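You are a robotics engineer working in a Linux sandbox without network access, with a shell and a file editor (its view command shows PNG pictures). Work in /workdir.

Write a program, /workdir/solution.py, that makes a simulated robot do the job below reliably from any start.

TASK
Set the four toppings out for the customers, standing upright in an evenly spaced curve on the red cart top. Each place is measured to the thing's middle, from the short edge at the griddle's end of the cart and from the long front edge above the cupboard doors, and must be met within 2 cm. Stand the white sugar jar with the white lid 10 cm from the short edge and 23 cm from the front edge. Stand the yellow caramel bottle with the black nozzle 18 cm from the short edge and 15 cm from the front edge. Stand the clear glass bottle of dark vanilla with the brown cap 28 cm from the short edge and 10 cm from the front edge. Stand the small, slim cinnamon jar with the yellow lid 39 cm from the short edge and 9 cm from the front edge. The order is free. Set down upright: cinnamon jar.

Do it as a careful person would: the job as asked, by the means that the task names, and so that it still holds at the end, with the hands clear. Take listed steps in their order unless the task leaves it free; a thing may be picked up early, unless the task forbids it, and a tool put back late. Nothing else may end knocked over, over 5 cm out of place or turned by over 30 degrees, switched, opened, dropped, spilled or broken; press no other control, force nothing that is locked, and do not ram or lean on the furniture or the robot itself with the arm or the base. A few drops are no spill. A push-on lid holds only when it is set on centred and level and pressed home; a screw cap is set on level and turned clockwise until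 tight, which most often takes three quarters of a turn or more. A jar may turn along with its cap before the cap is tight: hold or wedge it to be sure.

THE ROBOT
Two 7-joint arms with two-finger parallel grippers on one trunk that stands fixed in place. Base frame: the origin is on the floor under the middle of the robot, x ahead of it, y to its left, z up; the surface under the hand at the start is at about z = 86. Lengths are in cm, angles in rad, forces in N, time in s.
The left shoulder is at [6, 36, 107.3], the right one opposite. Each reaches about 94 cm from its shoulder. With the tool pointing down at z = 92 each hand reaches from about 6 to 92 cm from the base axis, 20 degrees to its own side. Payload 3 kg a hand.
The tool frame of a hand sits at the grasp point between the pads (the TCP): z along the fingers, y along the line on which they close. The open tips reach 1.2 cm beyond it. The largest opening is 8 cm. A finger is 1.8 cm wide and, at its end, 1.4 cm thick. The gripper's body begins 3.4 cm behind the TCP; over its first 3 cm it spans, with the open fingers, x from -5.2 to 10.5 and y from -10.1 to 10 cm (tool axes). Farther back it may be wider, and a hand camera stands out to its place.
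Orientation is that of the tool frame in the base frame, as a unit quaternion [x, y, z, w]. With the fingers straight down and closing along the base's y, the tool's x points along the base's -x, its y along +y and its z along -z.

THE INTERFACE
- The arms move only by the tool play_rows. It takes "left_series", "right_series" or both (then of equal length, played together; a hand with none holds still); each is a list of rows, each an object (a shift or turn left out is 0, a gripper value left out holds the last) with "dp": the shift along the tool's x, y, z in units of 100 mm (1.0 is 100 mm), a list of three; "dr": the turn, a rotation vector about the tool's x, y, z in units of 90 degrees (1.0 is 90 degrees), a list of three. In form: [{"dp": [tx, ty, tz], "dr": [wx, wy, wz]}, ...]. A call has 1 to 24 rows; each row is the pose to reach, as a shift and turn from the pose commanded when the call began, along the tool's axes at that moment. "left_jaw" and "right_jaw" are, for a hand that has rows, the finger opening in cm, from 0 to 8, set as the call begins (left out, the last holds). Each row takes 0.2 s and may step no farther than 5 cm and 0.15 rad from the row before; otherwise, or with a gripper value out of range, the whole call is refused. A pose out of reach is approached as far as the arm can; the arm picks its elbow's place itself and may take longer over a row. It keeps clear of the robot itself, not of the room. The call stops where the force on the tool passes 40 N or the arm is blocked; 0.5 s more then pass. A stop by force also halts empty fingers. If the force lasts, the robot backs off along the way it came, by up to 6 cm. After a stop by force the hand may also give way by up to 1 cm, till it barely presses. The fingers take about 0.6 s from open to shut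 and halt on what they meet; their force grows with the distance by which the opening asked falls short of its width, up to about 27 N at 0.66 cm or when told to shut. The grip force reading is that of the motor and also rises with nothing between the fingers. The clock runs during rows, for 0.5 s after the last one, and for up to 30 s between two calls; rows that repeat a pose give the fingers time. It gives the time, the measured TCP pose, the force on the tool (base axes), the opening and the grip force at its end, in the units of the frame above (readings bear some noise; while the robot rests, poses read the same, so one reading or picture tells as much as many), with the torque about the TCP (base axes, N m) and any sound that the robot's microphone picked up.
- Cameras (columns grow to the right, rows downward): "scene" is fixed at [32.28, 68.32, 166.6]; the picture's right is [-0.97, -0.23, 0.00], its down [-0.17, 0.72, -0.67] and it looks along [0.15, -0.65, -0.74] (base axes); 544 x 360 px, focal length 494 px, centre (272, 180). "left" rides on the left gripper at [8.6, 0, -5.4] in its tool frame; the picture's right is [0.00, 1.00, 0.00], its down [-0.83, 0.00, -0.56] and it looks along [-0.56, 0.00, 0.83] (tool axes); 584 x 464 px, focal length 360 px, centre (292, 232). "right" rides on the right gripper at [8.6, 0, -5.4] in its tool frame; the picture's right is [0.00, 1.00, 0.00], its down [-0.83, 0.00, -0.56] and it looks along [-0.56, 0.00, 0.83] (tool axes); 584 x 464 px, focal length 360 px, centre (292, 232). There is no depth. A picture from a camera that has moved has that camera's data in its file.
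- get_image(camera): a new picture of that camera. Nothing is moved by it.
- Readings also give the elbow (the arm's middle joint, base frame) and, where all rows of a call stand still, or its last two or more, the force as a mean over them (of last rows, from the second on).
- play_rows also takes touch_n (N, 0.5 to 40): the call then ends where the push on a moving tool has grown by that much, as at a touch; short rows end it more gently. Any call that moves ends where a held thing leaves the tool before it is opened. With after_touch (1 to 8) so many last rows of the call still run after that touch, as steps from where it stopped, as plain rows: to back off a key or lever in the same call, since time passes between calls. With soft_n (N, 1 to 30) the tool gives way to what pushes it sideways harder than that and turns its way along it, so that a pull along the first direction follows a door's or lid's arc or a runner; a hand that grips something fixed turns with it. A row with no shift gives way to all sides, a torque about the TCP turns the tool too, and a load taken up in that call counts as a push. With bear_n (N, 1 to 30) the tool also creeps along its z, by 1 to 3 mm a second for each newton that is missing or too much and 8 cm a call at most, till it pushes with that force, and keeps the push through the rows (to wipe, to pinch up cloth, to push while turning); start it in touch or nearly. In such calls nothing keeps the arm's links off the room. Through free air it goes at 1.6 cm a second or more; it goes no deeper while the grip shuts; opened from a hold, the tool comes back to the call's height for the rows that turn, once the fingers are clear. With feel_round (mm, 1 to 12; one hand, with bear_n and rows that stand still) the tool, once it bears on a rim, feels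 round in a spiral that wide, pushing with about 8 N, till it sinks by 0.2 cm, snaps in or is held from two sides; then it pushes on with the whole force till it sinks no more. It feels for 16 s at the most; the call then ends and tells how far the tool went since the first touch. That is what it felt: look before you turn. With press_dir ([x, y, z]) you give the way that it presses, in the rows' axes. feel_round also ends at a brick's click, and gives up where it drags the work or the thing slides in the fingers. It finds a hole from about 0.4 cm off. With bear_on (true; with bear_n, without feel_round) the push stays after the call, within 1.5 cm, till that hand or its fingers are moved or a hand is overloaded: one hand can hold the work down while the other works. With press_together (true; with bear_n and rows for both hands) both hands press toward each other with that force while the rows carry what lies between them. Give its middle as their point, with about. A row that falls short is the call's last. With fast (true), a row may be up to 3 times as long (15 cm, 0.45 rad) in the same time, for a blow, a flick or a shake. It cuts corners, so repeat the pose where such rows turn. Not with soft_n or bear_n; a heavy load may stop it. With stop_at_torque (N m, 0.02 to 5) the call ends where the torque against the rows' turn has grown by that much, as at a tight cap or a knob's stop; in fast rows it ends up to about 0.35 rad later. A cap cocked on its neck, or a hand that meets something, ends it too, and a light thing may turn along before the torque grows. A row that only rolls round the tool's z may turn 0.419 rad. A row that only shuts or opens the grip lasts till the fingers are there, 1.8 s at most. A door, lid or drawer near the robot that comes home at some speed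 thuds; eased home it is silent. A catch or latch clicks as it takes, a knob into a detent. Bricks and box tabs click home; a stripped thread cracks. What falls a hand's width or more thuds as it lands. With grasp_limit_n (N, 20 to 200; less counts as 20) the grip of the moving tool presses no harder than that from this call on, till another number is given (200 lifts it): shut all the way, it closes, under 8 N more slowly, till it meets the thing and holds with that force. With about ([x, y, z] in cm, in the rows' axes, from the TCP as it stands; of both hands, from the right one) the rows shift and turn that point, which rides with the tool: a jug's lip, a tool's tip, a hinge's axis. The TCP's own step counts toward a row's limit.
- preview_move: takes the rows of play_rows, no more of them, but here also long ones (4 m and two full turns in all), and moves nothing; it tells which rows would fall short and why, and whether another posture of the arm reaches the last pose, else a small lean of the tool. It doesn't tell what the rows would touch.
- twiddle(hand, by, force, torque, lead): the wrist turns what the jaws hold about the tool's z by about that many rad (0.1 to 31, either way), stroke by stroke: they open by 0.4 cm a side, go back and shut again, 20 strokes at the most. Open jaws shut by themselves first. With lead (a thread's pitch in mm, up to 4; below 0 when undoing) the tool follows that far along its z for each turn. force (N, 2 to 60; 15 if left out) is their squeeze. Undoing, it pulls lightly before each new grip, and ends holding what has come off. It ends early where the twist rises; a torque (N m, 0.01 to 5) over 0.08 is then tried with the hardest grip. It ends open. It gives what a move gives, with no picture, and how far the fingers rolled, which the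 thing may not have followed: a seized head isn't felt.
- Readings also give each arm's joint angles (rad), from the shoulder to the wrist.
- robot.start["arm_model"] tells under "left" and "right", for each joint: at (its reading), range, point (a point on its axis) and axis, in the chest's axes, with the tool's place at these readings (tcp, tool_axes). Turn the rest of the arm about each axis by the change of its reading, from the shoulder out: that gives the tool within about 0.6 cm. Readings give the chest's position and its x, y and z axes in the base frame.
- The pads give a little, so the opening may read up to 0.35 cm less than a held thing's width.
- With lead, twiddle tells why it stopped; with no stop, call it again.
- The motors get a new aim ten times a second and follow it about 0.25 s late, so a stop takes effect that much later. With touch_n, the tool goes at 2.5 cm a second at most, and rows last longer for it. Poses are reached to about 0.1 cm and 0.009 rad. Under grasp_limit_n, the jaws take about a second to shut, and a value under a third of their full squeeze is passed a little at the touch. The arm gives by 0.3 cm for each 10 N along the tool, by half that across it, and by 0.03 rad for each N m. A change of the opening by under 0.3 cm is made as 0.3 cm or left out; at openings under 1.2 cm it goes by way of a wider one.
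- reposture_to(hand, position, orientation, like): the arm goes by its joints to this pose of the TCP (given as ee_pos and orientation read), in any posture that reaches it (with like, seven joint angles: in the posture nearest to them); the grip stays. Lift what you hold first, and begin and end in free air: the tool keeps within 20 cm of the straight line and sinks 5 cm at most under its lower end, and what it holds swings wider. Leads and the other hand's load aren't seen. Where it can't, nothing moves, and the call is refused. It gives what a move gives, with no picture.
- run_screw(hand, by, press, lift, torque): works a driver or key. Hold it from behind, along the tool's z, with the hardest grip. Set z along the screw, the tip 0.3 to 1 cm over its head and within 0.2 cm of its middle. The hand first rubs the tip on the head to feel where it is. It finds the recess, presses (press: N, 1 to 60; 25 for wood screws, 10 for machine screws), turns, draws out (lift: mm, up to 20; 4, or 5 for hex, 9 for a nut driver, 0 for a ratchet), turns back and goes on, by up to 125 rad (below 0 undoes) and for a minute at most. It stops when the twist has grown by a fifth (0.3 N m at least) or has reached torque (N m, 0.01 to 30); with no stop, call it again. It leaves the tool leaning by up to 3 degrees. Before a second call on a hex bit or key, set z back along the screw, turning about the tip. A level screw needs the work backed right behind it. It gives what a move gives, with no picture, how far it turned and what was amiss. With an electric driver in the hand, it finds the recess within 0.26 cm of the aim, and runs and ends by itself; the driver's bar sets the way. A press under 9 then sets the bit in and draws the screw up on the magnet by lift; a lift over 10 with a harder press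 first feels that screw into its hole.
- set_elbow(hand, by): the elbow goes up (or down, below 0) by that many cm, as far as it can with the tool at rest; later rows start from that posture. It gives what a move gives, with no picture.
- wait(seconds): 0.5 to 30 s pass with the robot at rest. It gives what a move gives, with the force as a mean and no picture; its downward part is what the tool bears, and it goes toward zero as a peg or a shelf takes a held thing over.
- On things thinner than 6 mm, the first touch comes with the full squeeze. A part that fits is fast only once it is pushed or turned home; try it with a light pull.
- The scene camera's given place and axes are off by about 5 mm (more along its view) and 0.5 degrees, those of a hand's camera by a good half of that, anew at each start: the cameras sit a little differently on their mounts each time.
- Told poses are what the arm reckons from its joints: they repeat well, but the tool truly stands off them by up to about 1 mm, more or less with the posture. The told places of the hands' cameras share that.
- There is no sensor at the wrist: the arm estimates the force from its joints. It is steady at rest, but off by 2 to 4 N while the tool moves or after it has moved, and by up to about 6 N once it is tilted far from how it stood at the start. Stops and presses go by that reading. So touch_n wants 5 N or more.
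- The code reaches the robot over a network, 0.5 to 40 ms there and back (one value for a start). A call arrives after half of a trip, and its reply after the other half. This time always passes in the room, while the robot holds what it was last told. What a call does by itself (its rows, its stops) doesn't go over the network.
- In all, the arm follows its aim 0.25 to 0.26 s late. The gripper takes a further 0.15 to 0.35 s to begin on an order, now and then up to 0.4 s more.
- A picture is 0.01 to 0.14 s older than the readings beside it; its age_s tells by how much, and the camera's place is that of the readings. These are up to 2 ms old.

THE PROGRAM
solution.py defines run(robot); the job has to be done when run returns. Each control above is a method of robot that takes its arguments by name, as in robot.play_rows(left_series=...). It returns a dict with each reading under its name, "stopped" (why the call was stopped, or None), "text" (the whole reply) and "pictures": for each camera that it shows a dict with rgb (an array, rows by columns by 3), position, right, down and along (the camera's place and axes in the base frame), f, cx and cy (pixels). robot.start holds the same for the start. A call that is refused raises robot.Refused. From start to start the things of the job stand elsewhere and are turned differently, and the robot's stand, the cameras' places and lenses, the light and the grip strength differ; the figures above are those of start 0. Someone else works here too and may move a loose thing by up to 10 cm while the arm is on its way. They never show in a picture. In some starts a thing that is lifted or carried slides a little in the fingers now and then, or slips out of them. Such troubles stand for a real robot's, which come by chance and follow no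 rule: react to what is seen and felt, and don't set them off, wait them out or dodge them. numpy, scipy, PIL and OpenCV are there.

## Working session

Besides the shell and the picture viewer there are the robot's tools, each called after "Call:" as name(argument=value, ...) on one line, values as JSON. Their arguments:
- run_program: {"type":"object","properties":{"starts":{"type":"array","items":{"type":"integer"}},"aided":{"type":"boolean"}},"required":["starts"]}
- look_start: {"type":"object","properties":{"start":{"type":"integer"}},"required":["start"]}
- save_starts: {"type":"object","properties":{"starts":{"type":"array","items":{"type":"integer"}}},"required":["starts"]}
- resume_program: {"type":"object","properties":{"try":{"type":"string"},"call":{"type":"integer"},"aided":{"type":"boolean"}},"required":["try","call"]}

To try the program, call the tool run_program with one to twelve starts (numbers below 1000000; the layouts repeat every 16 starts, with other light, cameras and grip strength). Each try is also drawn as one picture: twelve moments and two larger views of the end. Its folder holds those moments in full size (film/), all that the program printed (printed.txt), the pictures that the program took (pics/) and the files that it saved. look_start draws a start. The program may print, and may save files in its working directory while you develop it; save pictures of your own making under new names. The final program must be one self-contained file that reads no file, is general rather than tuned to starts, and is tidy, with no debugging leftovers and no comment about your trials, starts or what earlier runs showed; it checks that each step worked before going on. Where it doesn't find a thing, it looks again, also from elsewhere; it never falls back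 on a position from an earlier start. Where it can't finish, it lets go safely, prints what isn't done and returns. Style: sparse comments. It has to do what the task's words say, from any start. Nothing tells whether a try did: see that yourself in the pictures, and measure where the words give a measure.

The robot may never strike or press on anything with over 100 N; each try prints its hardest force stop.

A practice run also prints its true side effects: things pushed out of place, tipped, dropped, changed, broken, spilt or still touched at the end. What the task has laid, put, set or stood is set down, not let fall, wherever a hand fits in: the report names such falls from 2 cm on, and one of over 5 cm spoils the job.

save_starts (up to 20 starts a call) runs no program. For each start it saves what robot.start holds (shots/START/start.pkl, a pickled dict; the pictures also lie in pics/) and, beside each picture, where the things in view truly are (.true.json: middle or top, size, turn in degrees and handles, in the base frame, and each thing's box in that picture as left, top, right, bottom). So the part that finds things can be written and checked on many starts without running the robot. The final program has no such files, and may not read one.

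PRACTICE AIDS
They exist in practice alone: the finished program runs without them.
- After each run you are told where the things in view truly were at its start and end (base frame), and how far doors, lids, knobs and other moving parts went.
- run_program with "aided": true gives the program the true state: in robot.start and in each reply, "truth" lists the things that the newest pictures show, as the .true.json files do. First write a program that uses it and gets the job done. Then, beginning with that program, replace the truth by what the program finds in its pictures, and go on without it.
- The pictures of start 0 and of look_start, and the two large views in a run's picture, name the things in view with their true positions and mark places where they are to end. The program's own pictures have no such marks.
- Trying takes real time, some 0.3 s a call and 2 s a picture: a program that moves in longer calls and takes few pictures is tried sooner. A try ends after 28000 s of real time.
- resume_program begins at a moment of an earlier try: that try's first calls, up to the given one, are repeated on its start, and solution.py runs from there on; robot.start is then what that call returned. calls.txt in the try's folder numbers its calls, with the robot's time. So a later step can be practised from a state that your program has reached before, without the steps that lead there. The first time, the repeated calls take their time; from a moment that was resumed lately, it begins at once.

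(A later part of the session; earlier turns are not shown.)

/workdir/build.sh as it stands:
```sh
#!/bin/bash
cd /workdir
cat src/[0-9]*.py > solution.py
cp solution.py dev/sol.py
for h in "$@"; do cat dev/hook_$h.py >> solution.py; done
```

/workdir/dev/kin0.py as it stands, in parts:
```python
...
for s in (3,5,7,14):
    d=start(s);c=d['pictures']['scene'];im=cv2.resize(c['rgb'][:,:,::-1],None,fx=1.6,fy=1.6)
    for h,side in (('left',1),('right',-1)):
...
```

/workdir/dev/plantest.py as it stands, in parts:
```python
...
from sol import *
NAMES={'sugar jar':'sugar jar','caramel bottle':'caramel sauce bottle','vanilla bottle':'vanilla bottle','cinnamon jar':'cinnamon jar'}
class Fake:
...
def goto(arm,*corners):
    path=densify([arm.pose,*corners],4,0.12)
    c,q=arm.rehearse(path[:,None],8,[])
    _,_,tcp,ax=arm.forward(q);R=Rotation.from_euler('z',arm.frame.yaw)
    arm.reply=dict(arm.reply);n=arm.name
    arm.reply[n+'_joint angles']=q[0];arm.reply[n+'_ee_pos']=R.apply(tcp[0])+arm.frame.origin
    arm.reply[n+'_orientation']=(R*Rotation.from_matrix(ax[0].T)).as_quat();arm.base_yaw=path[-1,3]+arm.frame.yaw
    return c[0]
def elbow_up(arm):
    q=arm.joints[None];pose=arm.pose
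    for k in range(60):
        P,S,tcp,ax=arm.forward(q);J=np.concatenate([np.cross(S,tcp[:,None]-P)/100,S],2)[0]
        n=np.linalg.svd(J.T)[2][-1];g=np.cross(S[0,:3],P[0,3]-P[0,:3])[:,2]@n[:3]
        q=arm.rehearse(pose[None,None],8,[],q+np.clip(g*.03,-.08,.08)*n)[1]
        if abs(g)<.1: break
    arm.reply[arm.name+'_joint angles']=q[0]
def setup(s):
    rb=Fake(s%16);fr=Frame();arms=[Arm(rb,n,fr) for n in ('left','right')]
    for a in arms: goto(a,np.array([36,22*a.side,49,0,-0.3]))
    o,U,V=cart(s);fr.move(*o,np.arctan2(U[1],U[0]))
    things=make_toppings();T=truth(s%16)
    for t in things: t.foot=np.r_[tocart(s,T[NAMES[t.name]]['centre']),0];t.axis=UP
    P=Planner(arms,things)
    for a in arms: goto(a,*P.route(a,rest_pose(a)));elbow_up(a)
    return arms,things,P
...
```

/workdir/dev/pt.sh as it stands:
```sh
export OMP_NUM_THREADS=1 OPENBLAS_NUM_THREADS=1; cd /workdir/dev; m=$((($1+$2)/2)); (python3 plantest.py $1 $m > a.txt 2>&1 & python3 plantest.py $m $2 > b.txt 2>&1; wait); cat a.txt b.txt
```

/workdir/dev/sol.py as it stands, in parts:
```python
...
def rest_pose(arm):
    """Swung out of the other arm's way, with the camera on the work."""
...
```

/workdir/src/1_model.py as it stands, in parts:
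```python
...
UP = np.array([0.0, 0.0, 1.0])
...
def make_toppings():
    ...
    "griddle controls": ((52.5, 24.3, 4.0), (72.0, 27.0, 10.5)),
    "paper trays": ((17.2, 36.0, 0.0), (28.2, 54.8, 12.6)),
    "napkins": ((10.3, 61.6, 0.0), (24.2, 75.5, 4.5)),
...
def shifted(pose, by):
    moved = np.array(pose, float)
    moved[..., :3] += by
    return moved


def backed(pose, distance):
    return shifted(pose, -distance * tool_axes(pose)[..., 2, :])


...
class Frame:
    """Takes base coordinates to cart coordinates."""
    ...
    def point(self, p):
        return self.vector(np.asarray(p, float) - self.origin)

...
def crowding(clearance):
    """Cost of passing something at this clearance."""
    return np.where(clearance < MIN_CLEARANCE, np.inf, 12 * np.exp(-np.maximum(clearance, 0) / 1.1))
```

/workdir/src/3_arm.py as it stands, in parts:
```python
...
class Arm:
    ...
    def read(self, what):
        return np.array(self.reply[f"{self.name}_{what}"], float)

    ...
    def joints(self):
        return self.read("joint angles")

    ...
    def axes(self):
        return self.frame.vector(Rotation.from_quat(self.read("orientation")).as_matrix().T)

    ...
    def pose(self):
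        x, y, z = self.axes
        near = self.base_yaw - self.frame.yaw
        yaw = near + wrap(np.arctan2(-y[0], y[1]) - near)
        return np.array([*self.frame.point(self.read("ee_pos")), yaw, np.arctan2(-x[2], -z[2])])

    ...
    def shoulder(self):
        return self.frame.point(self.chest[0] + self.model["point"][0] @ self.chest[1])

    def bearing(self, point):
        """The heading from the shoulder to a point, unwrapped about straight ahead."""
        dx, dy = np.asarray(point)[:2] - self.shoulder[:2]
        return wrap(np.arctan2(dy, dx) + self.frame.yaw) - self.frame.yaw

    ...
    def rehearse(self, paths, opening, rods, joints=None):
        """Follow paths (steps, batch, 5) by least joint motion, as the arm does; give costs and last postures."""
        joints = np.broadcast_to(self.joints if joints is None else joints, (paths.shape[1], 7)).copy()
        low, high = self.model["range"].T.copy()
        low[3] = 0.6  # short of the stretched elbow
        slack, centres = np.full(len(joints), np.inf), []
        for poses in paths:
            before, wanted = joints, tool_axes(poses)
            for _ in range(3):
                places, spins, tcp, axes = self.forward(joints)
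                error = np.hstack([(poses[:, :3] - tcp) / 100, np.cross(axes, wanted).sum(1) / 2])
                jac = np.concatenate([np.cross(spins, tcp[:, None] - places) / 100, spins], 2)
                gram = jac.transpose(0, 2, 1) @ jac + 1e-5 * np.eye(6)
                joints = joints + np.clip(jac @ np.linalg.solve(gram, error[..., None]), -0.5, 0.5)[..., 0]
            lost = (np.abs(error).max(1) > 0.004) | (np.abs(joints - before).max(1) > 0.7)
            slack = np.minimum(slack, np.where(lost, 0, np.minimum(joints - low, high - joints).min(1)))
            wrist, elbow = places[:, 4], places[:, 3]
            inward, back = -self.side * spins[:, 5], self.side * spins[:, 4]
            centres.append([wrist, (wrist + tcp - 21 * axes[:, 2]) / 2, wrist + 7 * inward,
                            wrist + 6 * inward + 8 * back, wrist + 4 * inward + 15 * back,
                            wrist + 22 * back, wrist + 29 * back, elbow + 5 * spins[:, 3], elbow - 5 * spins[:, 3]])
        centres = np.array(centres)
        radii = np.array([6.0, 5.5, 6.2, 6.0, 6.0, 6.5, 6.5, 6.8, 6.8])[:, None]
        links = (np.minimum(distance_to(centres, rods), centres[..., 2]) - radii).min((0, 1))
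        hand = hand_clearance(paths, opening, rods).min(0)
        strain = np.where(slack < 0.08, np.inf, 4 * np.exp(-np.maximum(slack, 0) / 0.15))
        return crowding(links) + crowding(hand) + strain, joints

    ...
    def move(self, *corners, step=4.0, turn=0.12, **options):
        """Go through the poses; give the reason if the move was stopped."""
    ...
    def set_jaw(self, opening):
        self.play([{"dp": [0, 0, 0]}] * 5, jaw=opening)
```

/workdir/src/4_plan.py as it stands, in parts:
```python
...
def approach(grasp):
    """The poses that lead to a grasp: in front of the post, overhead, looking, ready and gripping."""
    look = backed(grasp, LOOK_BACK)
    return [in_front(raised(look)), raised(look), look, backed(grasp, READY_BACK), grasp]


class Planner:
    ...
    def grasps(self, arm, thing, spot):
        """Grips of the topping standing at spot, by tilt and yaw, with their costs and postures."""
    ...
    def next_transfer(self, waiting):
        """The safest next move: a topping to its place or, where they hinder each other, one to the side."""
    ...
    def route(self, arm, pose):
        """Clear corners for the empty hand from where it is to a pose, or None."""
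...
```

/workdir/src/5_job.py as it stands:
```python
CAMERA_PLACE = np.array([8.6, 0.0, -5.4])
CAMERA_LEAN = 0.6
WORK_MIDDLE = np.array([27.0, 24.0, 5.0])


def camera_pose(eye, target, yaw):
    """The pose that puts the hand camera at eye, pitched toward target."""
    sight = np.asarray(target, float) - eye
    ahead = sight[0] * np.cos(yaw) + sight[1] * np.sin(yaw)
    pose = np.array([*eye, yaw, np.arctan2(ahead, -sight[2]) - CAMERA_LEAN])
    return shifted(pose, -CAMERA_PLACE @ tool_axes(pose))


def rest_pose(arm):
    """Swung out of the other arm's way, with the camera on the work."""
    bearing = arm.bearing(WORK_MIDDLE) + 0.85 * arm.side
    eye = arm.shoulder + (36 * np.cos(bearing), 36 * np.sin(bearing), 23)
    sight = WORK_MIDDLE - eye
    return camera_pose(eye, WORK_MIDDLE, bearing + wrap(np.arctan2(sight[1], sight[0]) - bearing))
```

```bash
cd /workdir/dev; python3 - <<'E'
from plantest import *
np.set_printoptions(precision=2,suppress=True,linewidth=200)
arms,things,P=setup(7)
for k in range(2):
    m=P.next_transfer([t for t in things if t.miss>1])
    goto(m.arm,*approach(m.grasp),*m.route,*approach(m.place)[::-1]);m.thing.foot=np.r_[m.place[:2],0]
    print(m.thing.name,m.grasp,m.place,m.arm.joints)
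    goto(m.arm,*P.route(m.arm,rest_pose(m.arm)));print(m.arm.joints);elbow_up(m.arm);print(m.arm.joints)
a=arms[1]
print(P.grasps(a,things[2],things[2].foot)[1].min(1));print(P.grasps(a,things[2],things[2].goal)[1].min(1))
E
```

```text
cinnamon jar [26.24 20.09  9.2   1.37  0.  ] [39.    9.    9.2   1.39  0.  ] [-0.32  0.22  0.72  1.75 -0.15  1.23 -0.16]
[-0.43 -0.59  0.17  2.13  0.44  1.53 -1.39]
[-0.21 -0.58  0.02  2.14  0.35  1.49 -1.31]
caramel bottle [ 7.14 30.27 11.9   1.91  0.84] [18.   15.   11.9   2.01  0.84] [-1.74  0.42  2.35  2.51  0.68  0.3  -1.26]
[-2.52  0.72  2.61  2.16 -0.06  1.42 -0.93]
[-3.32  0.58  3.14  2.14  0.33  1.48 -1.29]
[inf inf inf inf inf inf inf]
[inf inf inf inf inf inf inf]
```

```bash
cd /workdir; python3 - <<'E'
p='src/3_arm.py';s=open(p).read()
s=s.replace("        return crowding(links) + crowding(hand) + strain, joints","        return crowding(links) + crowding(hand) + strain + 0.25 * joints[:, 2] ** 2, joints")
open(p,'w').write(s)
p='src/5_job.py';s=open(p).read()
s=s.replace("0.85 * arm.side","0.75 * arm.side").replace("(36 * np.cos(bearing), 36 * np.sin(bearing), 23)","(31 * np.cos(bearing), 31 * np.sin(bearing), 23)")
open(p,'w').write(s)
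p='dev/plantest.py';s=open(p).read()
s=s.replace("goto(a,*P.route(a,rest_pose(a)));elbow_up(a)","goto(a,*P.route(a,rest_pose(a)));elbow_up(a);a.q0=a.joints").replace("elbow_up(m.arm)","m.arm.reply[m.arm.name+'_joint angles']=m.arm.q0")
open(p,'w').write(s)
E
cat > dev/hook_aided.py <<'E'

import pickle
NAMES={'sugar jar':'sugar jar','caramel bottle':'caramel sauce bottle','vanilla bottle':'vanilla bottle','cinnamon jar':'cinnamon jar'}
LOG=open('log.txt','w')
def log(*a): print(*a,file=LOG,flush=True)
def run(robot):
    np.set_printoptions(precision=2,suppress=True,linewidth=200)
    fr=Frame();arms=[Arm(robot,n,fr) for n in ('left','right')];things=make_toppings();P=Planner(arms,things)
    T={};meta=[]
    def eat(r):
        for t in r.get('truth',[]): T[t['name']]=t
    def snap(tag,*cams):
        for c in cams:
            r=robot.get_image(camera=c);eat(r)
            meta.append(dict(tag=tag,cam=c,truth=dict(T),fresh=[t['name'] for t in r['truth']],replies=[{k:v for k,v in a.reply.items() if k not in('pictures','truth')} for a in arms]))
        pickle.dump(meta,open('meta.pkl','wb'))
    def update():
        for t in things:
            d=T[NAMES[t.name]];t.foot=fr.point(d['centre'])*(1,1,0);t.axis=UP if d['tilt']<20 else np.array([1.,0,0])
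    def mv(a,*c,**k):
        s=a.move(*c,**k);log('  mv',a.name,a.reply['t'],'err',a.pose-c[-1],'gap',a.gap,a.read('finger_force'),a.read('contact_force'),a.joints,s,[l for l in a.reply['text'].split('\n') if not l.startswith(('left_','right_','chest','t:'))and 'allow' not in l]);return s
    def rest(a):
        r=P.route(a,rest_pose(a)) or [rest_pose(a)];mv(a,*r)
        like=[-a.side*(a.bearing(a.pose)+fr.yaw),-0.7,0,2.2,0.3,1.5,-1.2]
        if abs(a.joints[2])>0.3:
            a.reply=robot.reposture_to(hand=a.name,position=a.read('ee_pos').tolist(),orientation=a.read('orientation').tolist(),like=like);log('  reposture',a.joints,a.reply['t'])
    eat(robot.start)
    for a in arms: mv(a,np.array([36,22*a.side,49,0,-0.3]))
    snap('first','left','right','scene')
    t=T['paper tray'];an=np.radians(t['yaw']+86)
    V=np.array([np.cos(an),np.sin(an)]);U=np.array([np.sin(an),-np.cos(an)])
    fr.move(*(np.array(t['centre'][:2])-22.7*U-45.4*V),an-np.pi/2);update()
    near=min(arms,key=lambda a:abs(np.linalg.norm(a.shoulder[:2]-(16,12))-42))
    rest(arms[near is arms[0]])
    eye=np.array([16,12,42.]);yaw=near.bearing(eye)
    mv(near,camera_pose(eye,(16+8*np.cos(yaw),12+8*np.sin(yaw),0),yaw));snap('corner',near.name)
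    rest(near)
    for k in range(9):
        snap('survey','left','right','scene');update()
        w=[t for t in things if t.miss>1]
        log('state',[(t.name[:3],t.foot[:2],T[NAMES[t.name]]['tilt']) for t in things])
        if not w: break
        m=P.next_transfer(w)
        if m is None: print('NOPLAN');break
        a,t=m.arm,m.thing;log('plan',t.name,a.name,m.cost,m.grasp,m.place,m.route[1])
        def rel(tag):
            d=T[NAMES[t.name]];log('  ',tag,fr.point(d['centre'])-a.pose[:3],d['tilt'],d['foot_top_z'])
        def moved(tag):
            old=[x.foot for x in things];update()
            for o,x in zip(old,things):
                if np.linalg.norm(o-x.foot)>0.5: print('MOVED',tag,'going for',t.name,':',x.name,o,x.foot);return True
        ap=approach(m.grasp)
        mv(a,*ap[:3],jaw=t.opening);snap('look '+t.name,a.name)
        if moved('look'): rest(a);continue
        mv(a,ap[3]);snap('ready '+t.name,a.name,'scene')
        if moved('ready'): mv(a,ap[2]);rest(a);continue
        s=mv(a,ap[4],step=1,touch_n=10);snap('at '+t.name,a.name)
        if moved('at') or s: print('descent',s);mv(a,ap[2]);rest(a);continue
        a.set_jaw(0);snap('shut '+t.name,a.name);rel('shut')
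        s=mv(a,m.route[0],step=1.5);snap('lift '+t.name,a.name);rel('lift')
        s=s or mv(a,*m.route[1:],step=2.5,turn=0.08);snap('over '+t.name,a.name);rel('over')
        if s or a.gap<t.grip_width-1:
            print('LOST',t.name,s,a.gap,T[NAMES[t.name]]);a.set_jaw(8);mv(a,backed(a.pose,10));rest(a);continue
        mv(a,shifted(m.place,1.2*UP),step=0.5,touch_n=6)
        mv(a,shifted(m.place,-0.7*UP),step=0.15,touch_n=5);snap('down '+t.name,a.name);rel('down')
        a.set_jaw(t.opening);ap=approach(m.place)
        mv(a,ap[3],ap[2],step=2.5);snap('done '+t.name,a.name)
        rest(a)
    print([(t.name[:3],round(t.miss,2)) for t in things])
E
./build.sh aided
```

```text
(no output)
```

Call:
run_program(starts=[0,1,2], aided=true)

```text
start 0: the program ran to its end; ended at 164 s after 150 calls; force stops 0; side effects: none; picture: runs/005_start0/film.png
truly, at the start (base frame, cm): vanilla bottle middle [34.6, -9.8, 93.7], turned -85.0 degrees; cart front strip top [32.0, -86.0, 86.0], turned -90.0 degrees; caramel sauce bottle middle [46.6, 21.2, 92.1], turned -165.0 degrees; sugar jar middle [76.6, 16.5, 92.8], turned 21.0 degrees; cinnamon jar middle [42.6, 0.0, 91.0], turned -166.0 degrees; black nozzle cap middle [46.6, 21.2, 100.2], turned -165.0 degrees; ladle middle [51.3, -27.0, 104.6], turned -140.0 degrees; brown vanilla cap middle [34.6, -9.8, 100.9], turned -85.0 degrees; lid middle [42.6, 0.0, 95.4], turned -166.0 degrees; paper tray middle [65.4, 5.3, 98.1], turned -86.0 degrees; paper tray middle [65.4, 5.3, 97.9], turned -86.0 degrees; paper tray middle [65.4, 5.3, 97.7], turned -86.0 degrees; paper tray middle [65.4, 5.3, 97.5], turned -86.0 degrees; paper tray middle [65.4, 5.3, 97.3], turned -86.0 degrees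; paper tray middle [65.4, 5.3, 97.1], turned -86.0 degrees; white sugar lid middle [76.6, 16.5, 99.4], turned 21.0 degrees
truly, at the end (base frame, cm): vanilla bottle middle [29.9, 0.1, 93.7], turned -71.0 degrees; cart front strip top [32.0, -86.0, 86.0], turned -90.0 degrees; caramel sauce bottle middle [35.0, 10.0, 92.1], turned -119.0 degrees; sugar jar middle [43.0, 17.9, 92.8], turned -35.0 degrees; cinnamon jar middle [28.9, -11.1, 91.0], turned 158.0 degrees; ladle middle [51.3, -27.0, 104.6], turned -140.0 degrees; white sugar lid middle [43.0, 17.9, 99.4], turned -35.0 degrees; black nozzle cap middle [35.0, 10.0, 100.2], turned -119.0 degrees; thermostat dial middle [45.7, -28.5, 93.3], turned to 0.0 degrees (shut 0.0, open 240.0); lid middle [28.9, -11.1, 95.4], turned 158.0 degrees; griddle power switch middle [46.4, -40.0, 93.4], turned to -14.0 degrees (shut -14.0, open 14.0); brown vanilla cap middle [29.9, 0.1, 100.9], turned -71.0 degrees; crepe griddle middle [68.6, -28.5, 94.2], turned -90.0 degrees; paper tray middle [65.4, 5.3, 98.1], turned -86.0 degrees; paper tray middle [65.4, 5.3, 97.9], turned -86.0 degrees; paper tray middle [65.4, 5.3, 97.7], turned -86.0 degrees
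truly, parts that move: thermostat dial turns from 0 (shut) to 240 (open) degrees: 0 at the start, 0 to 0 on the way, 0 at the end; griddle power switch turns from -14 (shut) to 14 (open) degrees: -14 at the start, -14 to -14 on the way, -14 at the end
LOST caramel bottle stopped in row 12 (left hand): the held thing left the tool; the commanded pose is now the measured one 0.67 {'name': 'caramel sauce bottle', 'centre': [38.4, 12.9, 92.2], 'size': [4.9, 4.9, 12.2], 'yaw': -128.0, 'tilt': 2, 'foot_top_z': [86.0, 98.4]}
LOST cinnamon jar stopped in row 2 (left hand): the held thing left the tool; the commanded pose is now the measured one 2.83 {'name': 'cinnamon jar', 'centre': [42.5, 0.0, 91.0], 'size': [4.3, 4.3, 10.0], 'yaw': -167.0, 'tilt': 0, 'foot_top_z': [86.0, 96.0]}
[('sug', 0.1), ('car', 0.0), ('van', 0.14), ('cin', 0.14)]

start 1: the program ran to its end; ended at 120 s after 110 calls; force stops 0; side effects: none; picture: runs/005_start1/film.png
truly, at the start (base frame, cm): vanilla bottle middle [26.3, -67.5, 93.7], turned -175.0 degrees; caramel sauce bottle middle [47.1, -25.4, 92.1], turned 104.0 degrees; sugar jar middle [76.6, -28.5, 92.8], turned 21.0 degrees; cinnamon jar middle [36.7, -43.3, 91.0], turned 30.0 degrees; lid middle [36.7, -43.3, 95.4], turned 30.0 degrees; black nozzle cap middle [47.1, -25.4, 100.2], turned 104.0 degrees; brown vanilla cap middle [26.3, -67.5, 100.9], turned -175.0 degrees; paper tray middle [65.4, -39.7, 98.1], turned -86.0 degrees; paper tray middle [65.4, -39.7, 97.9], turned -86.0 degrees; paper tray middle [65.4, -39.7, 97.7], turned -86.0 degrees; paper tray middle [65.4, -39.7, 97.5], turned -86.0 degrees; ladle middle [51.3, -72.0, 104.6], turned -140.0 degrees; paper tray middle [65.4, -39.7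, 97.3], turned -86.0 degrees; paper tray middle [65.4, -39.7, 97.1], turned -86.0 degrees; paper tray pack middle [65.4, -39.7, 94.0], turned -86.0 degrees; thermostat dial middle [45.7, -73.5, 93.3], turned to 0.0 degrees (shut 0.0, open 240.0)
truly, at the end (base frame, cm): vanilla bottle middle [30.1, -45.0, 93.7], turned -168.0 degrees; cart front strip top [32.0, -131.0, 86.0], turned -90.0 degrees; caramel sauce bottle middle [35.0, -35.0, 92.1], turned 107.0 degrees; sugar jar middle [42.9, -27.0, 92.8], turned 28.0 degrees; cinnamon jar middle [29.0, -56.0, 91.0], turned 61.0 degrees; brown vanilla cap middle [30.1, -45.0, 100.9], turned -168.0 degrees; lid middle [29.0, -56.0, 95.4], turned 61.0 degrees; black nozzle cap middle [35.0, -35.0, 100.2], turned 107.0 degrees; ladle middle [51.3, -72.0, 104.6], turned -140.0 degrees; thermostat dial middle [45.7, -73.5, 93.3], turned to 0.0 degrees (shut 0.0, open 240.0); white sugar lid middle [42.9, -27.0, 99.4], turned 28.0 degrees
truly, parts that move: thermostat dial turns from 0 (shut) to 240 (open) degrees: 0 at the start, 0 to 0 on the way, 0 at the end; griddle power switch turns from -14 (shut) to 14 (open) degrees: -14 at the start, -14 to -14 on the way, -14 at the end
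[('sug', 0.1), ('car', 0.0), ('van', 0.1), ('cin', 0.0)]

start 2: the program ran to its end; ended at 125 s after 110 calls; force stops 0; side effects: none; picture: runs/005_start2/film.png
truly, at the start (base frame, cm): vanilla bottle middle [66.1, -27.5, 93.7], turned -78.0 degrees; cart front strip top [111.7, -66.4, 86.0], turned -45.0 degrees; caramel sauce bottle middle [50.8, 23.8, 92.1], turned -81.0 degrees; sugar jar middle [70.8, 37.6, 92.8], turned 66.0 degrees; cinnamon jar middle [57.2, 12.4, 91.0], turned -101.0 degrees; brown vanilla cap middle [66.1, -27.5, 100.9], turned -78.0 degrees; black nozzle cap middle [50.8, 23.8, 100.2], turned -81.0 degrees; white sugar lid middle [70.8, 37.6, 99.4], turned 66.0 degrees; paper tray middle [70.8, 21.7, 98.1], turned -41.0 degrees; paper tray middle [70.8, 21.7, 97.9], turned -41.0 degrees; paper tray middle [70.8, 21.7, 97.7], turned -41.0 degrees; paper tray middle [70.8, 21.7, 97.5], turned -41.0 degrees; paper tray middle [70.8, 21.7, 97.3], turned -41.0 degrees; paper tray middle [70.8, 21.7, 97.1], turned -41.0 degrees; ladle middle [83.6, -11.0, 104.6], turned -95.0 degrees; thermostat dial middle [80.8, -16.0, 93.3], turned to 0.0 degrees (shut 0.0, open 240.0)
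truly, at the end (base frame, cm): vanilla bottle middle [49.6, -7.0, 93.7], turned -68.0 degrees; cart front strip top [111.7, -66.4, 86.0], turned -45.0 degrees; caramel sauce bottle middle [45.9, 3.7, 92.1], turned -134.0 degrees; sugar jar middle [46.0, 14.8, 92.8], turned 112.0 degrees; cinnamon jar middle [56.6, -15.5, 91.0], turned -152.0 degrees; white sugar lid middle [46.0, 14.8, 99.4], turned 112.0 degrees; brown vanilla cap middle [49.6, -7.0, 100.9], turned -68.0 degrees; lid middle [56.6, -15.5, 95.4], turned -152.0 degrees; black nozzle cap middle [45.9, 3.7, 100.2], turned -134.0 degrees; paper tray middle [70.8, 21.7, 98.1], turned -41.0 degrees; paper tray middle [70.8, 21.7, 97.9], turned -41.0 degrees; paper tray middle [70.8, 21.7, 97.7], turned -41.0 degrees; paper tray middle [70.8, 21.7, 97.5], turned -41.0 degrees; paper tray middle [70.8, 21.7, 97.3], turned -41.0 degrees; paper tray middle [70.8, 21.7, 97.1], turned -41.0 degrees
truly, parts that move: thermostat dial turns from 0 (shut) to 240 (open) degrees: 0 at the start, 0 to 0 on the way, 0 at the end; griddle power switch turns from -14 (shut) to 14 (open) degrees: -14 at the start, -14 to -14 on the way, -14 at the end
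[('sug', 0.05), ('car', 0.19), ('van', 0.12), ('cin', 0.07)]
```

```bash
cd /workdir; cut -c1-260 runs/005_start0/log.txt | sed -n 6,52p
```

```text
state [('sug', array([11.5, 56.6]), 0), ('car', array([ 6.8, 26.6]), 0), ('van', array([37.8, 14.6]), 0), ('cin', array([28. , 22.6]), 0)]
plan vanilla bottle right 1.6802713684854513 [37.8  14.6  14.7   2.31  0.  ] [28.   10.   14.7   2.55  0.  ] [30.94 11.38 17.7   2.48  0.  ]
  mv right 17.1 err [ 0.    0.02 -0.01 -0.   -0.  ] gap 6.41 0.0 [ 0.2  0.8 -1.6] [ 0.57 -0.54  0.14  2.43  0.08  1.25 -0.07] None []
  mv right 18.1 err [-0.03  0.08  0.   -0.    0.  ] gap 6.41 0.1 [-0.6  1.9 -0.8] [ 0.57 -0.48  0.16  2.59  0.09  1.03 -0.07] None []
  mv right 20.6 err [ 0.03 -0.01  0.02 -0.    0.  ] gap 6.41 0.0 [ 0.1  0.8 -2.3] [ 0.56 -0.41  0.18  2.67  0.09  0.88 -0.07] None []
   shut [-0.03  0.01 -7.02] 0 [86.0, 101.4]
  mv right 23.6 err [ 0.03 -0.04  0.   -0.   -0.  ] gap 2.77 27.3 [ 0.   0.7 -3.6] [ 0.57 -0.46  0.17  2.62  0.09  0.98 -0.07] None []
   lift [-0.03 -0.06 -7.1 ] 1 [88.9, 104.4]
  mv right 25.4 err [ 0.01 -0.   -0.05  0.    0.  ] gap 2.77 27.2 [ 1.   0.7 -2.8] [ 0.68 -0.32  0.29  2.49  0.11  0.96 -0.09] None []
   over [-0.11  0.   -7.05] 1 [88.9, 104.4]
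  mv right 26.8 err [-0.03  0.06  0.05  0.    0.01] gap 2.77 27.8 [-0.6  0.4 -3.9] [ 0.68 -0.29  0.3   2.52  0.1   0.9  -0.08] None []
  mv right 29.7 err [-0.03  0.04  0.72  0.    0.  ] gap 2.77 27.3 [-0.2  2.  -4.4] [ 0.68 -0.27  0.3   2.53  0.11  0.87 -0.09] stopped in row 12 (right hand): the force on the tool changed by as much as was asked; the commanded pose now lies on the row's line,
   down [-0.07 -0.04 -7.02] 1 [86.0, 101.4]
  mv right 33.3 err [-0.02 -0.09  0.01  0.   -0.  ] gap 6.37 0.1 [-0.2  0.4 -2.7] [ 0.68 -0.41  0.27  2.31  0.11  1.24 -0.09] None []
  mv right 35.9 err [-0.03 -0.07  0.08  0.    0.  ] gap 6.37 0.0 [ 0.5  1.1 -2.6] [ 0.61 -0.74 -0.26  2.24 -0.04  1.53 -0.98] None []
state [('sug', array([11.5, 56.6]), 0), ('car', array([ 6.8, 26.6]), 0), ('van', array([27.9,  9.9]), 0), ('cin', array([28. , 22.6]), 0)]
plan caramel bottle left 2.9964303014910403 [ 6.8  26.6  11.9   0.44 -0.79] [18.   15.   11.9   1.62 -0.79] [16.88 16.16 14.9   1.51 -0.79]
  mv left 39.8 err [-0.13  0.12 -0.03  0.01 -0.  ] gap 6.8 0.1 [ 1.7  4.3 -0.5] [ 0.46  0.3   0.2   1.68 -0.4   1.88 -0.43] None []
  mv left 40.8 err [-0.05 -0.02  0.   -0.   -0.  ] gap 6.8 0.0 [ 2.6  3.1 -0.4] [ 0.41  0.2   0.18  1.97 -0.41  1.68 -0.43] None []
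  mv left 43.4 err [ 0.    0.01 -0.05 -0.   -0.  ] gap 6.8 0.1 [ 3.4  3.2 -1.3] [ 0.38  0.17  0.17  2.12 -0.43  1.56 -0.42] None []
   shut [ 0.01 -0.02 -5.75] 0 [86.0, 98.2]
  mv left 46.7 err [ 0.02  0.   -0.05 -0.   -0.  ] gap 3.22 26.7 [ 2.2  4.6 -5.1] [ 0.38  0.13  0.17  2.09 -0.42  1.62 -0.45] None []
   lift [-0.02  0.   -5.75] 0 [89.0, 101.2]
  mv left 49.3 err [-3.16  3.38  0.07 -0.34  0.01] gap 0.67 26.8 [0.4 3.7 0. ] [0.37 0.1  0.15 2.11 0.16 1.7  0.2 ] stopped in row 12 (left hand): the held thing left the tool; the commanded pose is now the measured one ['stopped in row 12 (left hand): the hel
   over [ 0.26  0.02 -8.77] 2 [86.0, 98.4]
  mv left 52.8 err [-0.03  0.04  0.03  0.    0.  ] gap 7.96 0.2 [-0.7  2.6  0.3] [0.36 0.24 0.14 1.73 0.13 1.94 0.23] None []
  mv left 56.1 err [ 0.06  0.03 -0.04 -0.01  0.  ] gap 7.96 0.1 [-0.1  0.4  1.7] [ 0.45 -0.72 -0.17  2.24  0.02  1.54 -1.07] None []
state [('sug', array([11.5, 56.6]), 0), ('car', array([15.2, 18.3]), 0), ('van', array([27.9,  9.9]), 0), ('cin', array([28. , 22.6]), 0)]
plan caramel bottle left 2.2951008251945186 [15.2  18.3  11.9   2.26 -0.79] [18.   15.   11.9   2.41 -0.79] [17.72 15.33 14.9   2.4  -0.79]
  mv left 63.3 err [-0.14  0.03 -0.02  0.01  0.  ] gap 6.77 0.1 [-1.3  0.2  4.5] [ 0.09 -0.04  0.06  2.16  0.56  1.61  0.69] None []
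  mv left 64.5 err [-0.01 -0.02 -0.06  0.    0.  ] gap 6.77 0.1 [-2.6  1.6  2.9] [ 0.15 -0.08  0.11  2.35  0.63  1.43  0.68] None []
  mv left 67.1 err [ 0.02 -0.04  0.   -0.   -0.  ] gap 6.77 0.2 [-1.3  1.6  2.6] [ 0.18 -0.07  0.15  2.44  0.68  1.32  0.65] None []
   shut [-0.01  0.03 -5.8 ] 0 [86.0, 98.2]
  mv left 70.4 err [-0.01  0.02 -0.02 -0.   -0.  ] gap 3.24 27.2 [-2.   1.6 -0.1] [ 0.18 -0.12  0.15  2.42  0.68  1.39  0.69] None []
   lift [ 0.01 -0.02 -5.78] 0 [89.0, 101.2]
  mv left 71.6 err [ 0.02  0.03 -0.01  0.    0.  ] gap 3.24 26.8 [-1.6  0.6  0.9] [ 0.22 -0.24  0.19  2.56  0.83  1.27  0.8 ] None []
   over [-0.02 -0.03 -5.79] 0 [89.0, 101.2]
  mv left 73.0 err [-0.06 -0.03  0.05  0.    0.  ] gap 3.24 27.5 [-2.3  0.4  1.2] [ 0.22 -0.21  0.2   2.57  0.84  1.23  0.77] None []
  mv left 75.8 err [-0.01  0.02  0.7   0.   -0.  ] gap 3.24 27.0 [-1.4  1.5  3.4] [ 0.23 -0.18  0.2   2.58  0.85  1.2   0.74] stopped in row 12 (left hand): the force on the tool changed by as much as was asked; the commanded pose now lies on the row's line, a
   down [ 0.01 -0.02 -5.8 ] 0 [86.0, 98.2]
  mv left 79.5 err [-0.06  0.   -0.    0.   -0.  ] gap 6.84 0.1 [-2.7  0.5  1.4] [ 0.12 -0.22  0.07  2.36  0.67  1.5   0.8 ] None []
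  mv left 85.4 err [ 0.1  -0.07  0.05 -0.   -0.  ] gap 6.84 0.0 [-1.6 -0.6  1.3] [ 0.47 -0.72 -0.18  2.25 -0.    1.54 -1.04] None []
state [('sug', array([11.5, 56.6]), 0), ('car', array([18., 15.]), 0), ('van', array([27.9,  9.9]), 0), ('cin', array([28. , 22.6]), 0)]
plan sugar jar left 4.560641949213083 [11.5  56.6  13.    2.61  0.  ] [10.   23.   13.    1.64  0.  ] [ 7.75 39.93 16.    2.13  0.  ]
  mv left 94.0 err [ 0.16 -0.04 -0.08 -0.01  0.  ] gap 7.99 0.0 [-0.5  1.9  1.9] [ 0.1   0.66  0.29  1.01 -0.18  1.49  1.37] None []
  mv left 95.0 err [ 0.04  0.05  0.14  0.   -0.  ] gap 7.99 0.0 [-0.8  1.2  1.3] [ 0.08  0.65  0.28  1.23 -0.17  1.28  1.4 ] None []
  mv left 97.6 err [ 0.05 -0.05 -0.05  0.   -0.  ] gap 7.99 0.1 [0.1 1.4 1.6] [ 0.08  0.67  0.26  1.32 -0.17  1.17  1.4 ] None []
```

Call:
run_program(starts=[19,20,22,23,25,27,30], aided=true)

```text
start 19: the program ran to its end; ended at 147 s after 130 calls; force stops 0; side effects: none; picture: runs/006_start19/film.png
truly, at the start (base frame, cm): vanilla bottle middle [68.0, -10.6, 93.7], turned -66.0 degrees; cart front strip top [122.3, -62.9, 86.0], turned -45.0 degrees; caramel sauce bottle middle [62.2, 29.4, 92.1], turned -14.0 degrees; sugar jar middle [81.4, 41.1, 92.8], turned 66.0 degrees; cinnamon jar middle [72.4, 11.5, 91.0], turned -127.0 degrees; black nozzle cap middle [62.2, 29.4, 100.2], turned -14.0 degrees; brown vanilla cap middle [68.0, -10.6, 100.9], turned -66.0 degrees; paper tray middle [81.4, 25.2, 98.1], turned -41.0 degrees; paper tray middle [81.4, 25.2, 97.9], turned -41.0 degrees; paper tray middle [81.4, 25.2, 97.7], turned -41.0 degrees; paper tray middle [81.4, 25.2, 97.5], turned -41.0 degrees; paper tray middle [81.4, 25.2, 97.3], turned -41.0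 degrees; paper tray middle [81.4, 25.2, 97.1], turned -41.0 degrees; white sugar lid middle [81.4, 41.1, 99.4], turned 66.0 degrees; lid middle [72.4, 11.5, 95.4], turned -127.0 degrees; paper tray pack middle [81.4, 25.2, 94.0], turned -41.0 degrees
truly, at the end (base frame, cm): vanilla bottle middle [60.0, -3.6, 93.7], turned -56.0 degrees; cart front strip top [122.3, -62.9, 86.0], turned -45.0 degrees; caramel sauce bottle middle [56.6, 7.0, 92.1], turned -68.0 degrees; sugar jar middle [56.6, 18.2, 92.8], turned 58.0 degrees; cinnamon jar middle [67.1, -12.2, 91.0], turned -160.0 degrees; white sugar lid middle [56.6, 18.2, 99.4], turned 58.0 degrees; brown vanilla cap middle [60.0, -3.6, 100.9], turned -56.0 degrees; black nozzle cap middle [56.6, 7.0, 100.2], turned -68.0 degrees
truly, parts that move: thermostat dial turns from 0 (shut) to 240 (open) degrees: 0 at the start, 0 to 0 on the way, 0 at the end; griddle power switch turns from -14 (shut) to 14 (open) degrees: -14 at the start, -14 to -14 on the way, -14 at the end
LOST vanilla bottle stopped in row 3 (right hand): the held thing left the tool; the commanded pose is now the measured one 0.0 {'name': 'vanilla bottle', 'centre': [68.0, -10.5, 93.7], 'size': [5.0, 5.0, 15.4], 'yaw': -64.0, 'tilt': 0, 'foot_top_z': [86.0, 101.4]}
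[('sug', 0.14), ('car', 0.03), ('van', 0.12), ('cin', 0.16)]

start 20: the program ran to its end; ended at 143 s after 132 calls; force stops 0; side effects: none; picture: runs/006_start20/film.png
truly, at the start (base frame, cm): vanilla bottle middle [28.4, -10.1, 93.7], turned 166.0 degrees; cart front strip top [37.0, -91.0, 86.0], turned -90.0 degrees; caramel sauce bottle middle [54.5, 16.4, 92.1], turned -92.0 degrees; sugar jar middle [81.6, 11.5, 92.8], turned 21.0 degrees; cinnamon jar middle [44.5, -3.2, 91.0], turned -149.0 degrees; black nozzle cap middle [54.5, 16.4, 100.2], turned -92.0 degrees; ladle middle [56.3, -31.9, 104.6], turned -140.0 degrees; lid middle [44.5, -3.2, 95.4], turned -149.0 degrees; thermostat dial middle [50.7, -33.5, 93.3], turned to 0.0 degrees (shut 0.0, open 240.0); paper tray middle [70.4, 0.3, 98.1], turned -86.0 degrees; paper tray middle [70.4, 0.3, 97.9], turned -86.0 degrees; paper tray middle [70.4, 0.3, 97.7], turned -86.0 degrees; paper tray middle [70.4, 0.3, 97.5], turned -86.0 degrees; paper tray middle [70.4, 0.3, 97.3], turned -86.0 degrees; paper tray middle [70.4, 0.3, 97.1], turned -86.0 degrees; paper tray pack middle [70.4, 0.3, 94.0], turned -86.0 degrees
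truly, at the end (base frame, cm): vanilla bottle middle [34.8, -4.6, 93.7], turned 163.0 degrees; cart front strip top [37.0, -91.0, 86.0], turned -90.0 degrees; caramel sauce bottle middle [39.9, 5.0, 92.1], turned -37.0 degrees; sugar jar middle [48.0, 12.9, 92.8], turned -5.0 degrees; cinnamon jar middle [33.9, -16.0, 91.0], turned -150.0 degrees; ladle middle [56.3, -31.9, 104.6], turned -140.0 degrees; white sugar lid middle [48.0, 12.9, 99.4], turned -5.0 degrees; lid middle [33.9, -16.0, 95.4], turned -150.0 degrees; thermostat dial middle [50.7, -33.5, 93.3], turned to 0.0 degrees (shut 0.0, open 240.0); black nozzle cap middle [39.9, 5.0, 100.2], turned -37.0 degrees; brown vanilla cap middle [34.8, -4.6, 100.9], turned 163.0 degrees; griddle power switch middle [51.4, -45.0, 93.4], turned to -14.0 degrees (shut -14.0, open 14.0)
truly, parts that move: thermostat dial turns from 0 (shut) to 240 (open) degrees: 0 at the start, 0 to 0 on the way, 0 at the end; griddle power switch turns from -14 (shut) to 14 (open) degrees: -14 at the start, -14 to -14 on the way, -14 at the end
[('sug', 0.1), ('car', 0.1), ('van', 0.45), ('cin', 0.1)]

start 22: the program ran to its end; ended at 134 s after 112 calls; force stops 0; side effects: none; picture: runs/006_start22/film.png
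truly, at the start (base frame, cm): vanilla bottle middle [75.8, 5.4, 93.7], turned -153.0 degrees; caramel sauce bottle middle [66.5, 29.0, 92.1], turned -129.0 degrees; sugar jar middle [84.9, 44.6, 92.8], turned 66.0 degrees; cinnamon jar middle [70.9, 14.7, 91.0], turned -176.0 degrees; brown vanilla cap middle [75.8, 5.4, 100.9], turned -153.0 degrees; black nozzle cap middle [66.5, 29.0, 100.2], turned -129.0 degrees; lid middle [70.9, 14.7, 95.4], turned -176.0 degrees; ladle middle [97.7, -4.0, 104.6], turned -95.0 degrees; thermostat dial middle [94.9, -9.0, 93.3], turned to 0.0 degrees (shut 0.0, open 240.0); white sugar lid middle [84.9, 44.6, 99.4], turned 66.0 degrees; paper tray middle [84.9, 28.8, 98.1], turned -41.0 degrees; paper tray middle [84.9, 28.8, 97.9], turned -41.0 degrees; paper tray middle [84.9, 28.8, 97.7], turned -41.0 degrees; paper tray middle [84.9, 28.8, 97.5], turned -41.0 degrees; paper tray middle [84.9, 28.8, 97.3], turned -41.0 degrees; paper tray middle [84.9, 28.8, 97.1], turned -41.0 degrees
truly, at the end (base frame, cm): vanilla bottle middle [63.6, 0.0, 93.7], turned 169.0 degrees; cart front strip top [125.9, -59.4, 86.0], turned -45.0 degrees; caramel sauce bottle middle [60.1, 10.7, 92.1], turned -148.0 degrees; sugar jar middle [60.0, 21.9, 92.8], turned 120.0 degrees; cinnamon jar middle [70.6, -8.5, 91.0], turned -161.0 degrees; white sugar lid middle [60.0, 21.9, 99.4], turned 120.0 degrees
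truly, parts that move: thermostat dial turns from 0 (shut) to 240 (open) degrees: 0 at the start, 0 to 0 on the way, 0 at the end; griddle power switch turns from -14 (shut) to 14 (open) degrees: -14 at the start, -14 to -14 on the way, -14 at the end
[('sug', 0.09), ('car', 0.08), ('van', 0.03), ('cin', 0.09)]

start 23: the program ran to its end; ended at 119 s after 108 calls; force stops 0; side effects: none; picture: runs/006_start23/film.png
truly, at the start (base frame, cm): vanilla bottle middle [82.4, -29.0, 93.7], turned 41.0 degrees; caramel sauce bottle middle [56.1, 22.0, 92.1], turned 17.0 degrees; sugar jar middle [77.8, 37.6, 92.8], turned 66.0 degrees; cinnamon jar middle [62.4, 1.3, 91.0], turned -71.0 degrees; black nozzle cap middle [56.1, 22.0, 100.2], turned 17.0 degrees; paper tray middle [77.8, 21.7, 98.1], turned -41.0 degrees; paper tray middle [77.8, 21.7, 97.9], turned -41.0 degrees; paper tray middle [77.8, 21.7, 97.7], turned -41.0 degrees; paper tray middle [77.8, 21.7, 97.5], turned -41.0 degrees; paper tray middle [77.8, 21.7, 97.3], turned -41.0 degrees; paper tray middle [77.8, 21.7, 97.1], turned -41.0 degrees; lid middle [62.4, 1.3, 95.4], turned -71.0 degrees; paper tray pack middle [77.8, 21.7, 94.0], turned -41.0 degrees; white sugar lid middle [77.8, 37.6, 99.4], turned 66.0 degrees; paper tray pack middle [77.8, 21.7, 88.7], turned -41.0 degrees; red syrup cap middle [99.1, 33.2, 104.9], turned 63.0 degrees
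truly, at the end (base frame, cm): vanilla bottle middle [56.5, -7.0, 93.7], turned 84.0 degrees; cart front strip top [118.8, -66.4, 86.0], turned -45.0 degrees; caramel sauce bottle middle [52.9, 3.4, 92.1], turned -17.0 degrees; sugar jar middle [53.0, 14.9, 92.8], turned 40.0 degrees; cinnamon jar middle [63.6, -15.6, 91.0], turned -70.0 degrees; white sugar lid middle [53.0, 14.9, 99.4], turned 40.0 degrees; brown vanilla cap middle [56.5, -7.0, 100.9], turned 84.0 degrees; lid middle [63.6, -15.6, 95.4], turned -70.0 degrees; black nozzle cap middle [52.9, 3.4, 100.2], turned -17.0 degrees
truly, parts that move: thermostat dial turns from 0 (shut) to 240 (open) degrees: 0 at the start, 0 to 0 on the way, 0 at the end; griddle power switch turns from -14 (shut) to 14 (open) degrees: -14 at the start, -14 to -14 on the way, -14 at the end
[('sug', 0.06), ('car', 0.15), ('van', 0.08), ('cin', 0.04)]

start 25: the program ran to its end; ended at 141 s after 114 calls; force stops 0; side effects: none; picture: runs/006_start25/film.png
truly, at the start (base frame, cm): vanilla bottle middle [81.0, -23.0, 93.7], turned 98.0 degrees; caramel sauce bottle middle [68.0, 22.9, 92.1], turned -140.0 degrees; sugar jar middle [84.9, 37.6, 92.8], turned 66.0 degrees; cinnamon jar middle [69.8, 1.4, 91.0], turned -45.0 degrees; brown vanilla cap middle [81.0, -23.0, 100.9], turned 98.0 degrees; black nozzle cap middle [68.0, 22.9, 100.2], turned -140.0 degrees; lid middle [69.8, 1.4, 95.4], turned -45.0 degrees; ladle middle [97.7, -11.0, 104.6], turned -95.0 degrees; thermostat dial middle [94.9, -16.0, 93.3], turned to 0.0 degrees (shut 0.0, open 240.0); paper tray middle [84.9, 21.7, 98.1], turned -41.0 degrees; paper tray middle [84.9, 21.7, 97.9], turned -41.0 degrees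; paper tray middle [84.9, 21.7, 97.7], turned -41.0 degrees; paper tray middle [84.9, 21.7, 97.5], turned -41.0 degrees; paper tray middle [84.9, 21.7, 97.3], turned -41.0 degrees; paper tray middle [84.9, 21.7, 97.1], turned -41.0 degrees; paper tray pack middle [84.9, 21.7, 94.0], turned -41.0 degrees
truly, at the end (base frame, cm): vanilla bottle middle [63.7, -7.0, 93.7], turned 100.0 degrees; cart front strip top [125.9, -66.4, 86.0], turned -45.0 degrees; caramel sauce bottle middle [60.1, 3.5, 92.1], turned -174.0 degrees; sugar jar middle [60.0, 14.7, 92.8], turned -136.0 degrees; cinnamon jar middle [70.8, -15.6, 91.0], turned -73.0 degrees; white sugar lid middle [60.0, 14.7, 99.4], turned -136.0 degrees; brown vanilla cap middle [63.7, -7.0, 100.9], turned 100.0 degrees
truly, parts that move: thermostat dial turns from 0 (shut) to 240 (open) degrees: 0 at the start, 0 to 0 on the way, 0 at the end; griddle power switch turns from -14 (shut) to 14 (open) degrees: -14 at the start, -14 to -14 on the way, -14 at the end
[('sug', 0.16), ('car', 0.03), ('van', 0.12), ('cin', 0.12)]

start 27: the program ran to its end; ended at 119 s after 109 calls; force stops 0; side effects: none; picture: runs/006_start27/film.png
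truly, at the start (base frame, cm): vanilla bottle middle [41.9, -24.4, 93.7], turned 0.0 degrees; cart front strip top [42.0, -86.0, 86.0], turned -90.0 degrees; caramel sauce bottle middle [60.4, 19.3, 92.1], turned -156.0 degrees; sugar jar middle [86.6, 16.5, 92.8], turned 21.0 degrees; cinnamon jar middle [54.7, 5.9, 91.0], turned 21.0 degrees; ladle middle [61.3, -27.0, 104.6], turned -140.0 degrees; thermostat dial middle [55.7, -28.5, 93.3], turned to 0.0 degrees (shut 0.0, open 240.0); black nozzle cap middle [60.4, 19.3, 100.2], turned -156.0 degrees; brown vanilla cap middle [41.9, -24.4, 100.9], turned 0.0 degrees; griddle power switch middle [56.4, -40.0, 93.4], turned to -14.0 degrees (shut -14.0, open 14.0); crepe griddle middle [78.6, -28.5, 94.2], turned -90.0 degrees; lid middle [54.7, 5.9, 95.4], turned 21.0 degrees; paper tray middle [75.4, 5.3, 98.1], turned -86.0 degrees; paper tray middle [75.4, 5.3, 97.9], turned -86.0 degrees; paper tray middle [75.4, 5.3, 97.7], turned -86.0 degrees; paper tray middle [75.4, 5.3, 97.5], turned -86.0 degrees
truly, at the end (base frame, cm): vanilla bottle middle [40.0, 0.1, 93.7], turned 43.0 degrees; cart front strip top [42.0, -86.0, 86.0], turned -90.0 degrees; caramel sauce bottle middle [45.0, 10.0, 92.1], turned -172.0 degrees; sugar jar middle [53.1, 17.9, 92.8], turned 58.0 degrees; cinnamon jar middle [39.0, -11.1, 91.0], turned 13.0 degrees; ladle middle [61.3, -27.0, 104.6], turned -140.0 degrees; white sugar lid middle [53.1, 17.9, 99.4], turned 58.0 degrees; black nozzle cap middle [45.0, 10.0, 100.2], turned -172.0 degrees; lid middle [39.0, -11.1, 95.4], turned 13.0 degrees; thermostat dial middle [55.7, -28.5, 93.3], turned to 0.0 degrees (shut 0.0, open 240.0); griddle power switch middle [56.4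, -40.0, 93.4], turned to -14.0 degrees (shut -14.0, open 14.0); brown vanilla cap middle [40.0, 0.1, 100.9], turned 43.0 degrees
truly, parts that move: thermostat dial turns from 0 (shut) to 240 (open) degrees: 0 at the start, 0 to 0 on the way, 0 at the end; griddle power switch turns from -14 (shut) to 14 (open) degrees: -14 at the start, -14 to -14 on the way, -14 at the end
[('sug', 0.14), ('car', 0.0), ('van', 0.1), ('cin', 0.1)]

start 30: the program ran to its end; ended at 138 s after 132 calls; force stops 0; side effects: none; picture: runs/006_start30/film.png
truly, at the start (base frame, cm): vanilla bottle middle [61.2, -21.3, 93.7], turned 36.0 degrees; caramel sauce bottle middle [47.4, 20.8, 92.1], turned 19.0 degrees; sugar jar middle [70.8, 37.5, 92.8], turned 66.0 degrees; cinnamon jar middle [53.1, -0.9, 91.0], turned 119.0 degrees; black nozzle cap middle [47.4, 20.8, 100.2], turned 19.0 degrees; paper tray middle [70.8, 21.7, 98.1], turned -41.0 degrees; paper tray middle [70.8, 21.7, 97.9], turned -41.0 degrees; paper tray middle [70.8, 21.7, 97.7], turned -41.0 degrees; paper tray middle [70.8, 21.7, 97.5], turned -41.0 degrees; paper tray middle [70.8, 21.7, 97.3], turned -41.0 degrees; paper tray middle [70.8, 21.7, 97.1], turned -41.0 degrees; white sugar lid middle [70.8, 37.5, 99.4], turned 66.0 degrees; brown vanilla cap middle [61.2, -21.3, 100.9], turned 36.0 degrees; paper tray pack middle [70.8, 21.7, 94.0], turned -41.0 degrees; paper tray pack middle [70.8, 21.7, 88.7], turned -41.0 degrees; lid middle [53.1, -0.9, 95.4], turned 119.0 degrees
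truly, at the end (base frame, cm): vanilla bottle middle [49.5, -7.2, 93.7], turned 54.0 degrees; caramel sauce bottle middle [46.2, 3.6, 92.1], turned 60.0 degrees; sugar jar middle [46.1, 14.9, 92.8], turned 37.0 degrees; cinnamon jar middle [56.6, -15.6, 91.0], turned 89.0 degrees; white sugar lid middle [46.1, 14.9, 99.4], turned 37.0 degrees; brown vanilla cap middle [49.5, -7.2, 100.9], turned 54.0 degrees; lid middle [56.6, -15.6, 95.4], turned 89.0 degrees; black nozzle cap middle [46.2, 3.6, 100.2], turned 60.0 degrees; paper tray middle [70.8, 21.7, 98.1], turned -41.0 degrees; paper tray middle [70.8, 21.7, 97.9], turned -41.0 degrees; paper tray middle [70.8, 21.7, 97.7], turned -41.0 degrees; paper tray middle [70.8, 21.7, 97.5], turned -41.0 degrees; paper tray middle [70.8, 21.7, 97.3], turned -41.0 degrees; paper tray middle [70.8, 21.7, 97.1], turned -41.0 degrees
truly, parts that move: thermostat dial turns from 0 (shut) to 240 (open) degrees: 0 at the start, 0 to 0 on the way, 0 at the end; griddle power switch turns from -14 (shut) to 14 (open) degrees: -14 at the start, -14 to -14 on the way, -14 at the end
[('sug', 0.13), ('car', 0.23), ('van', 0.12), ('cin', 0.04)]
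```

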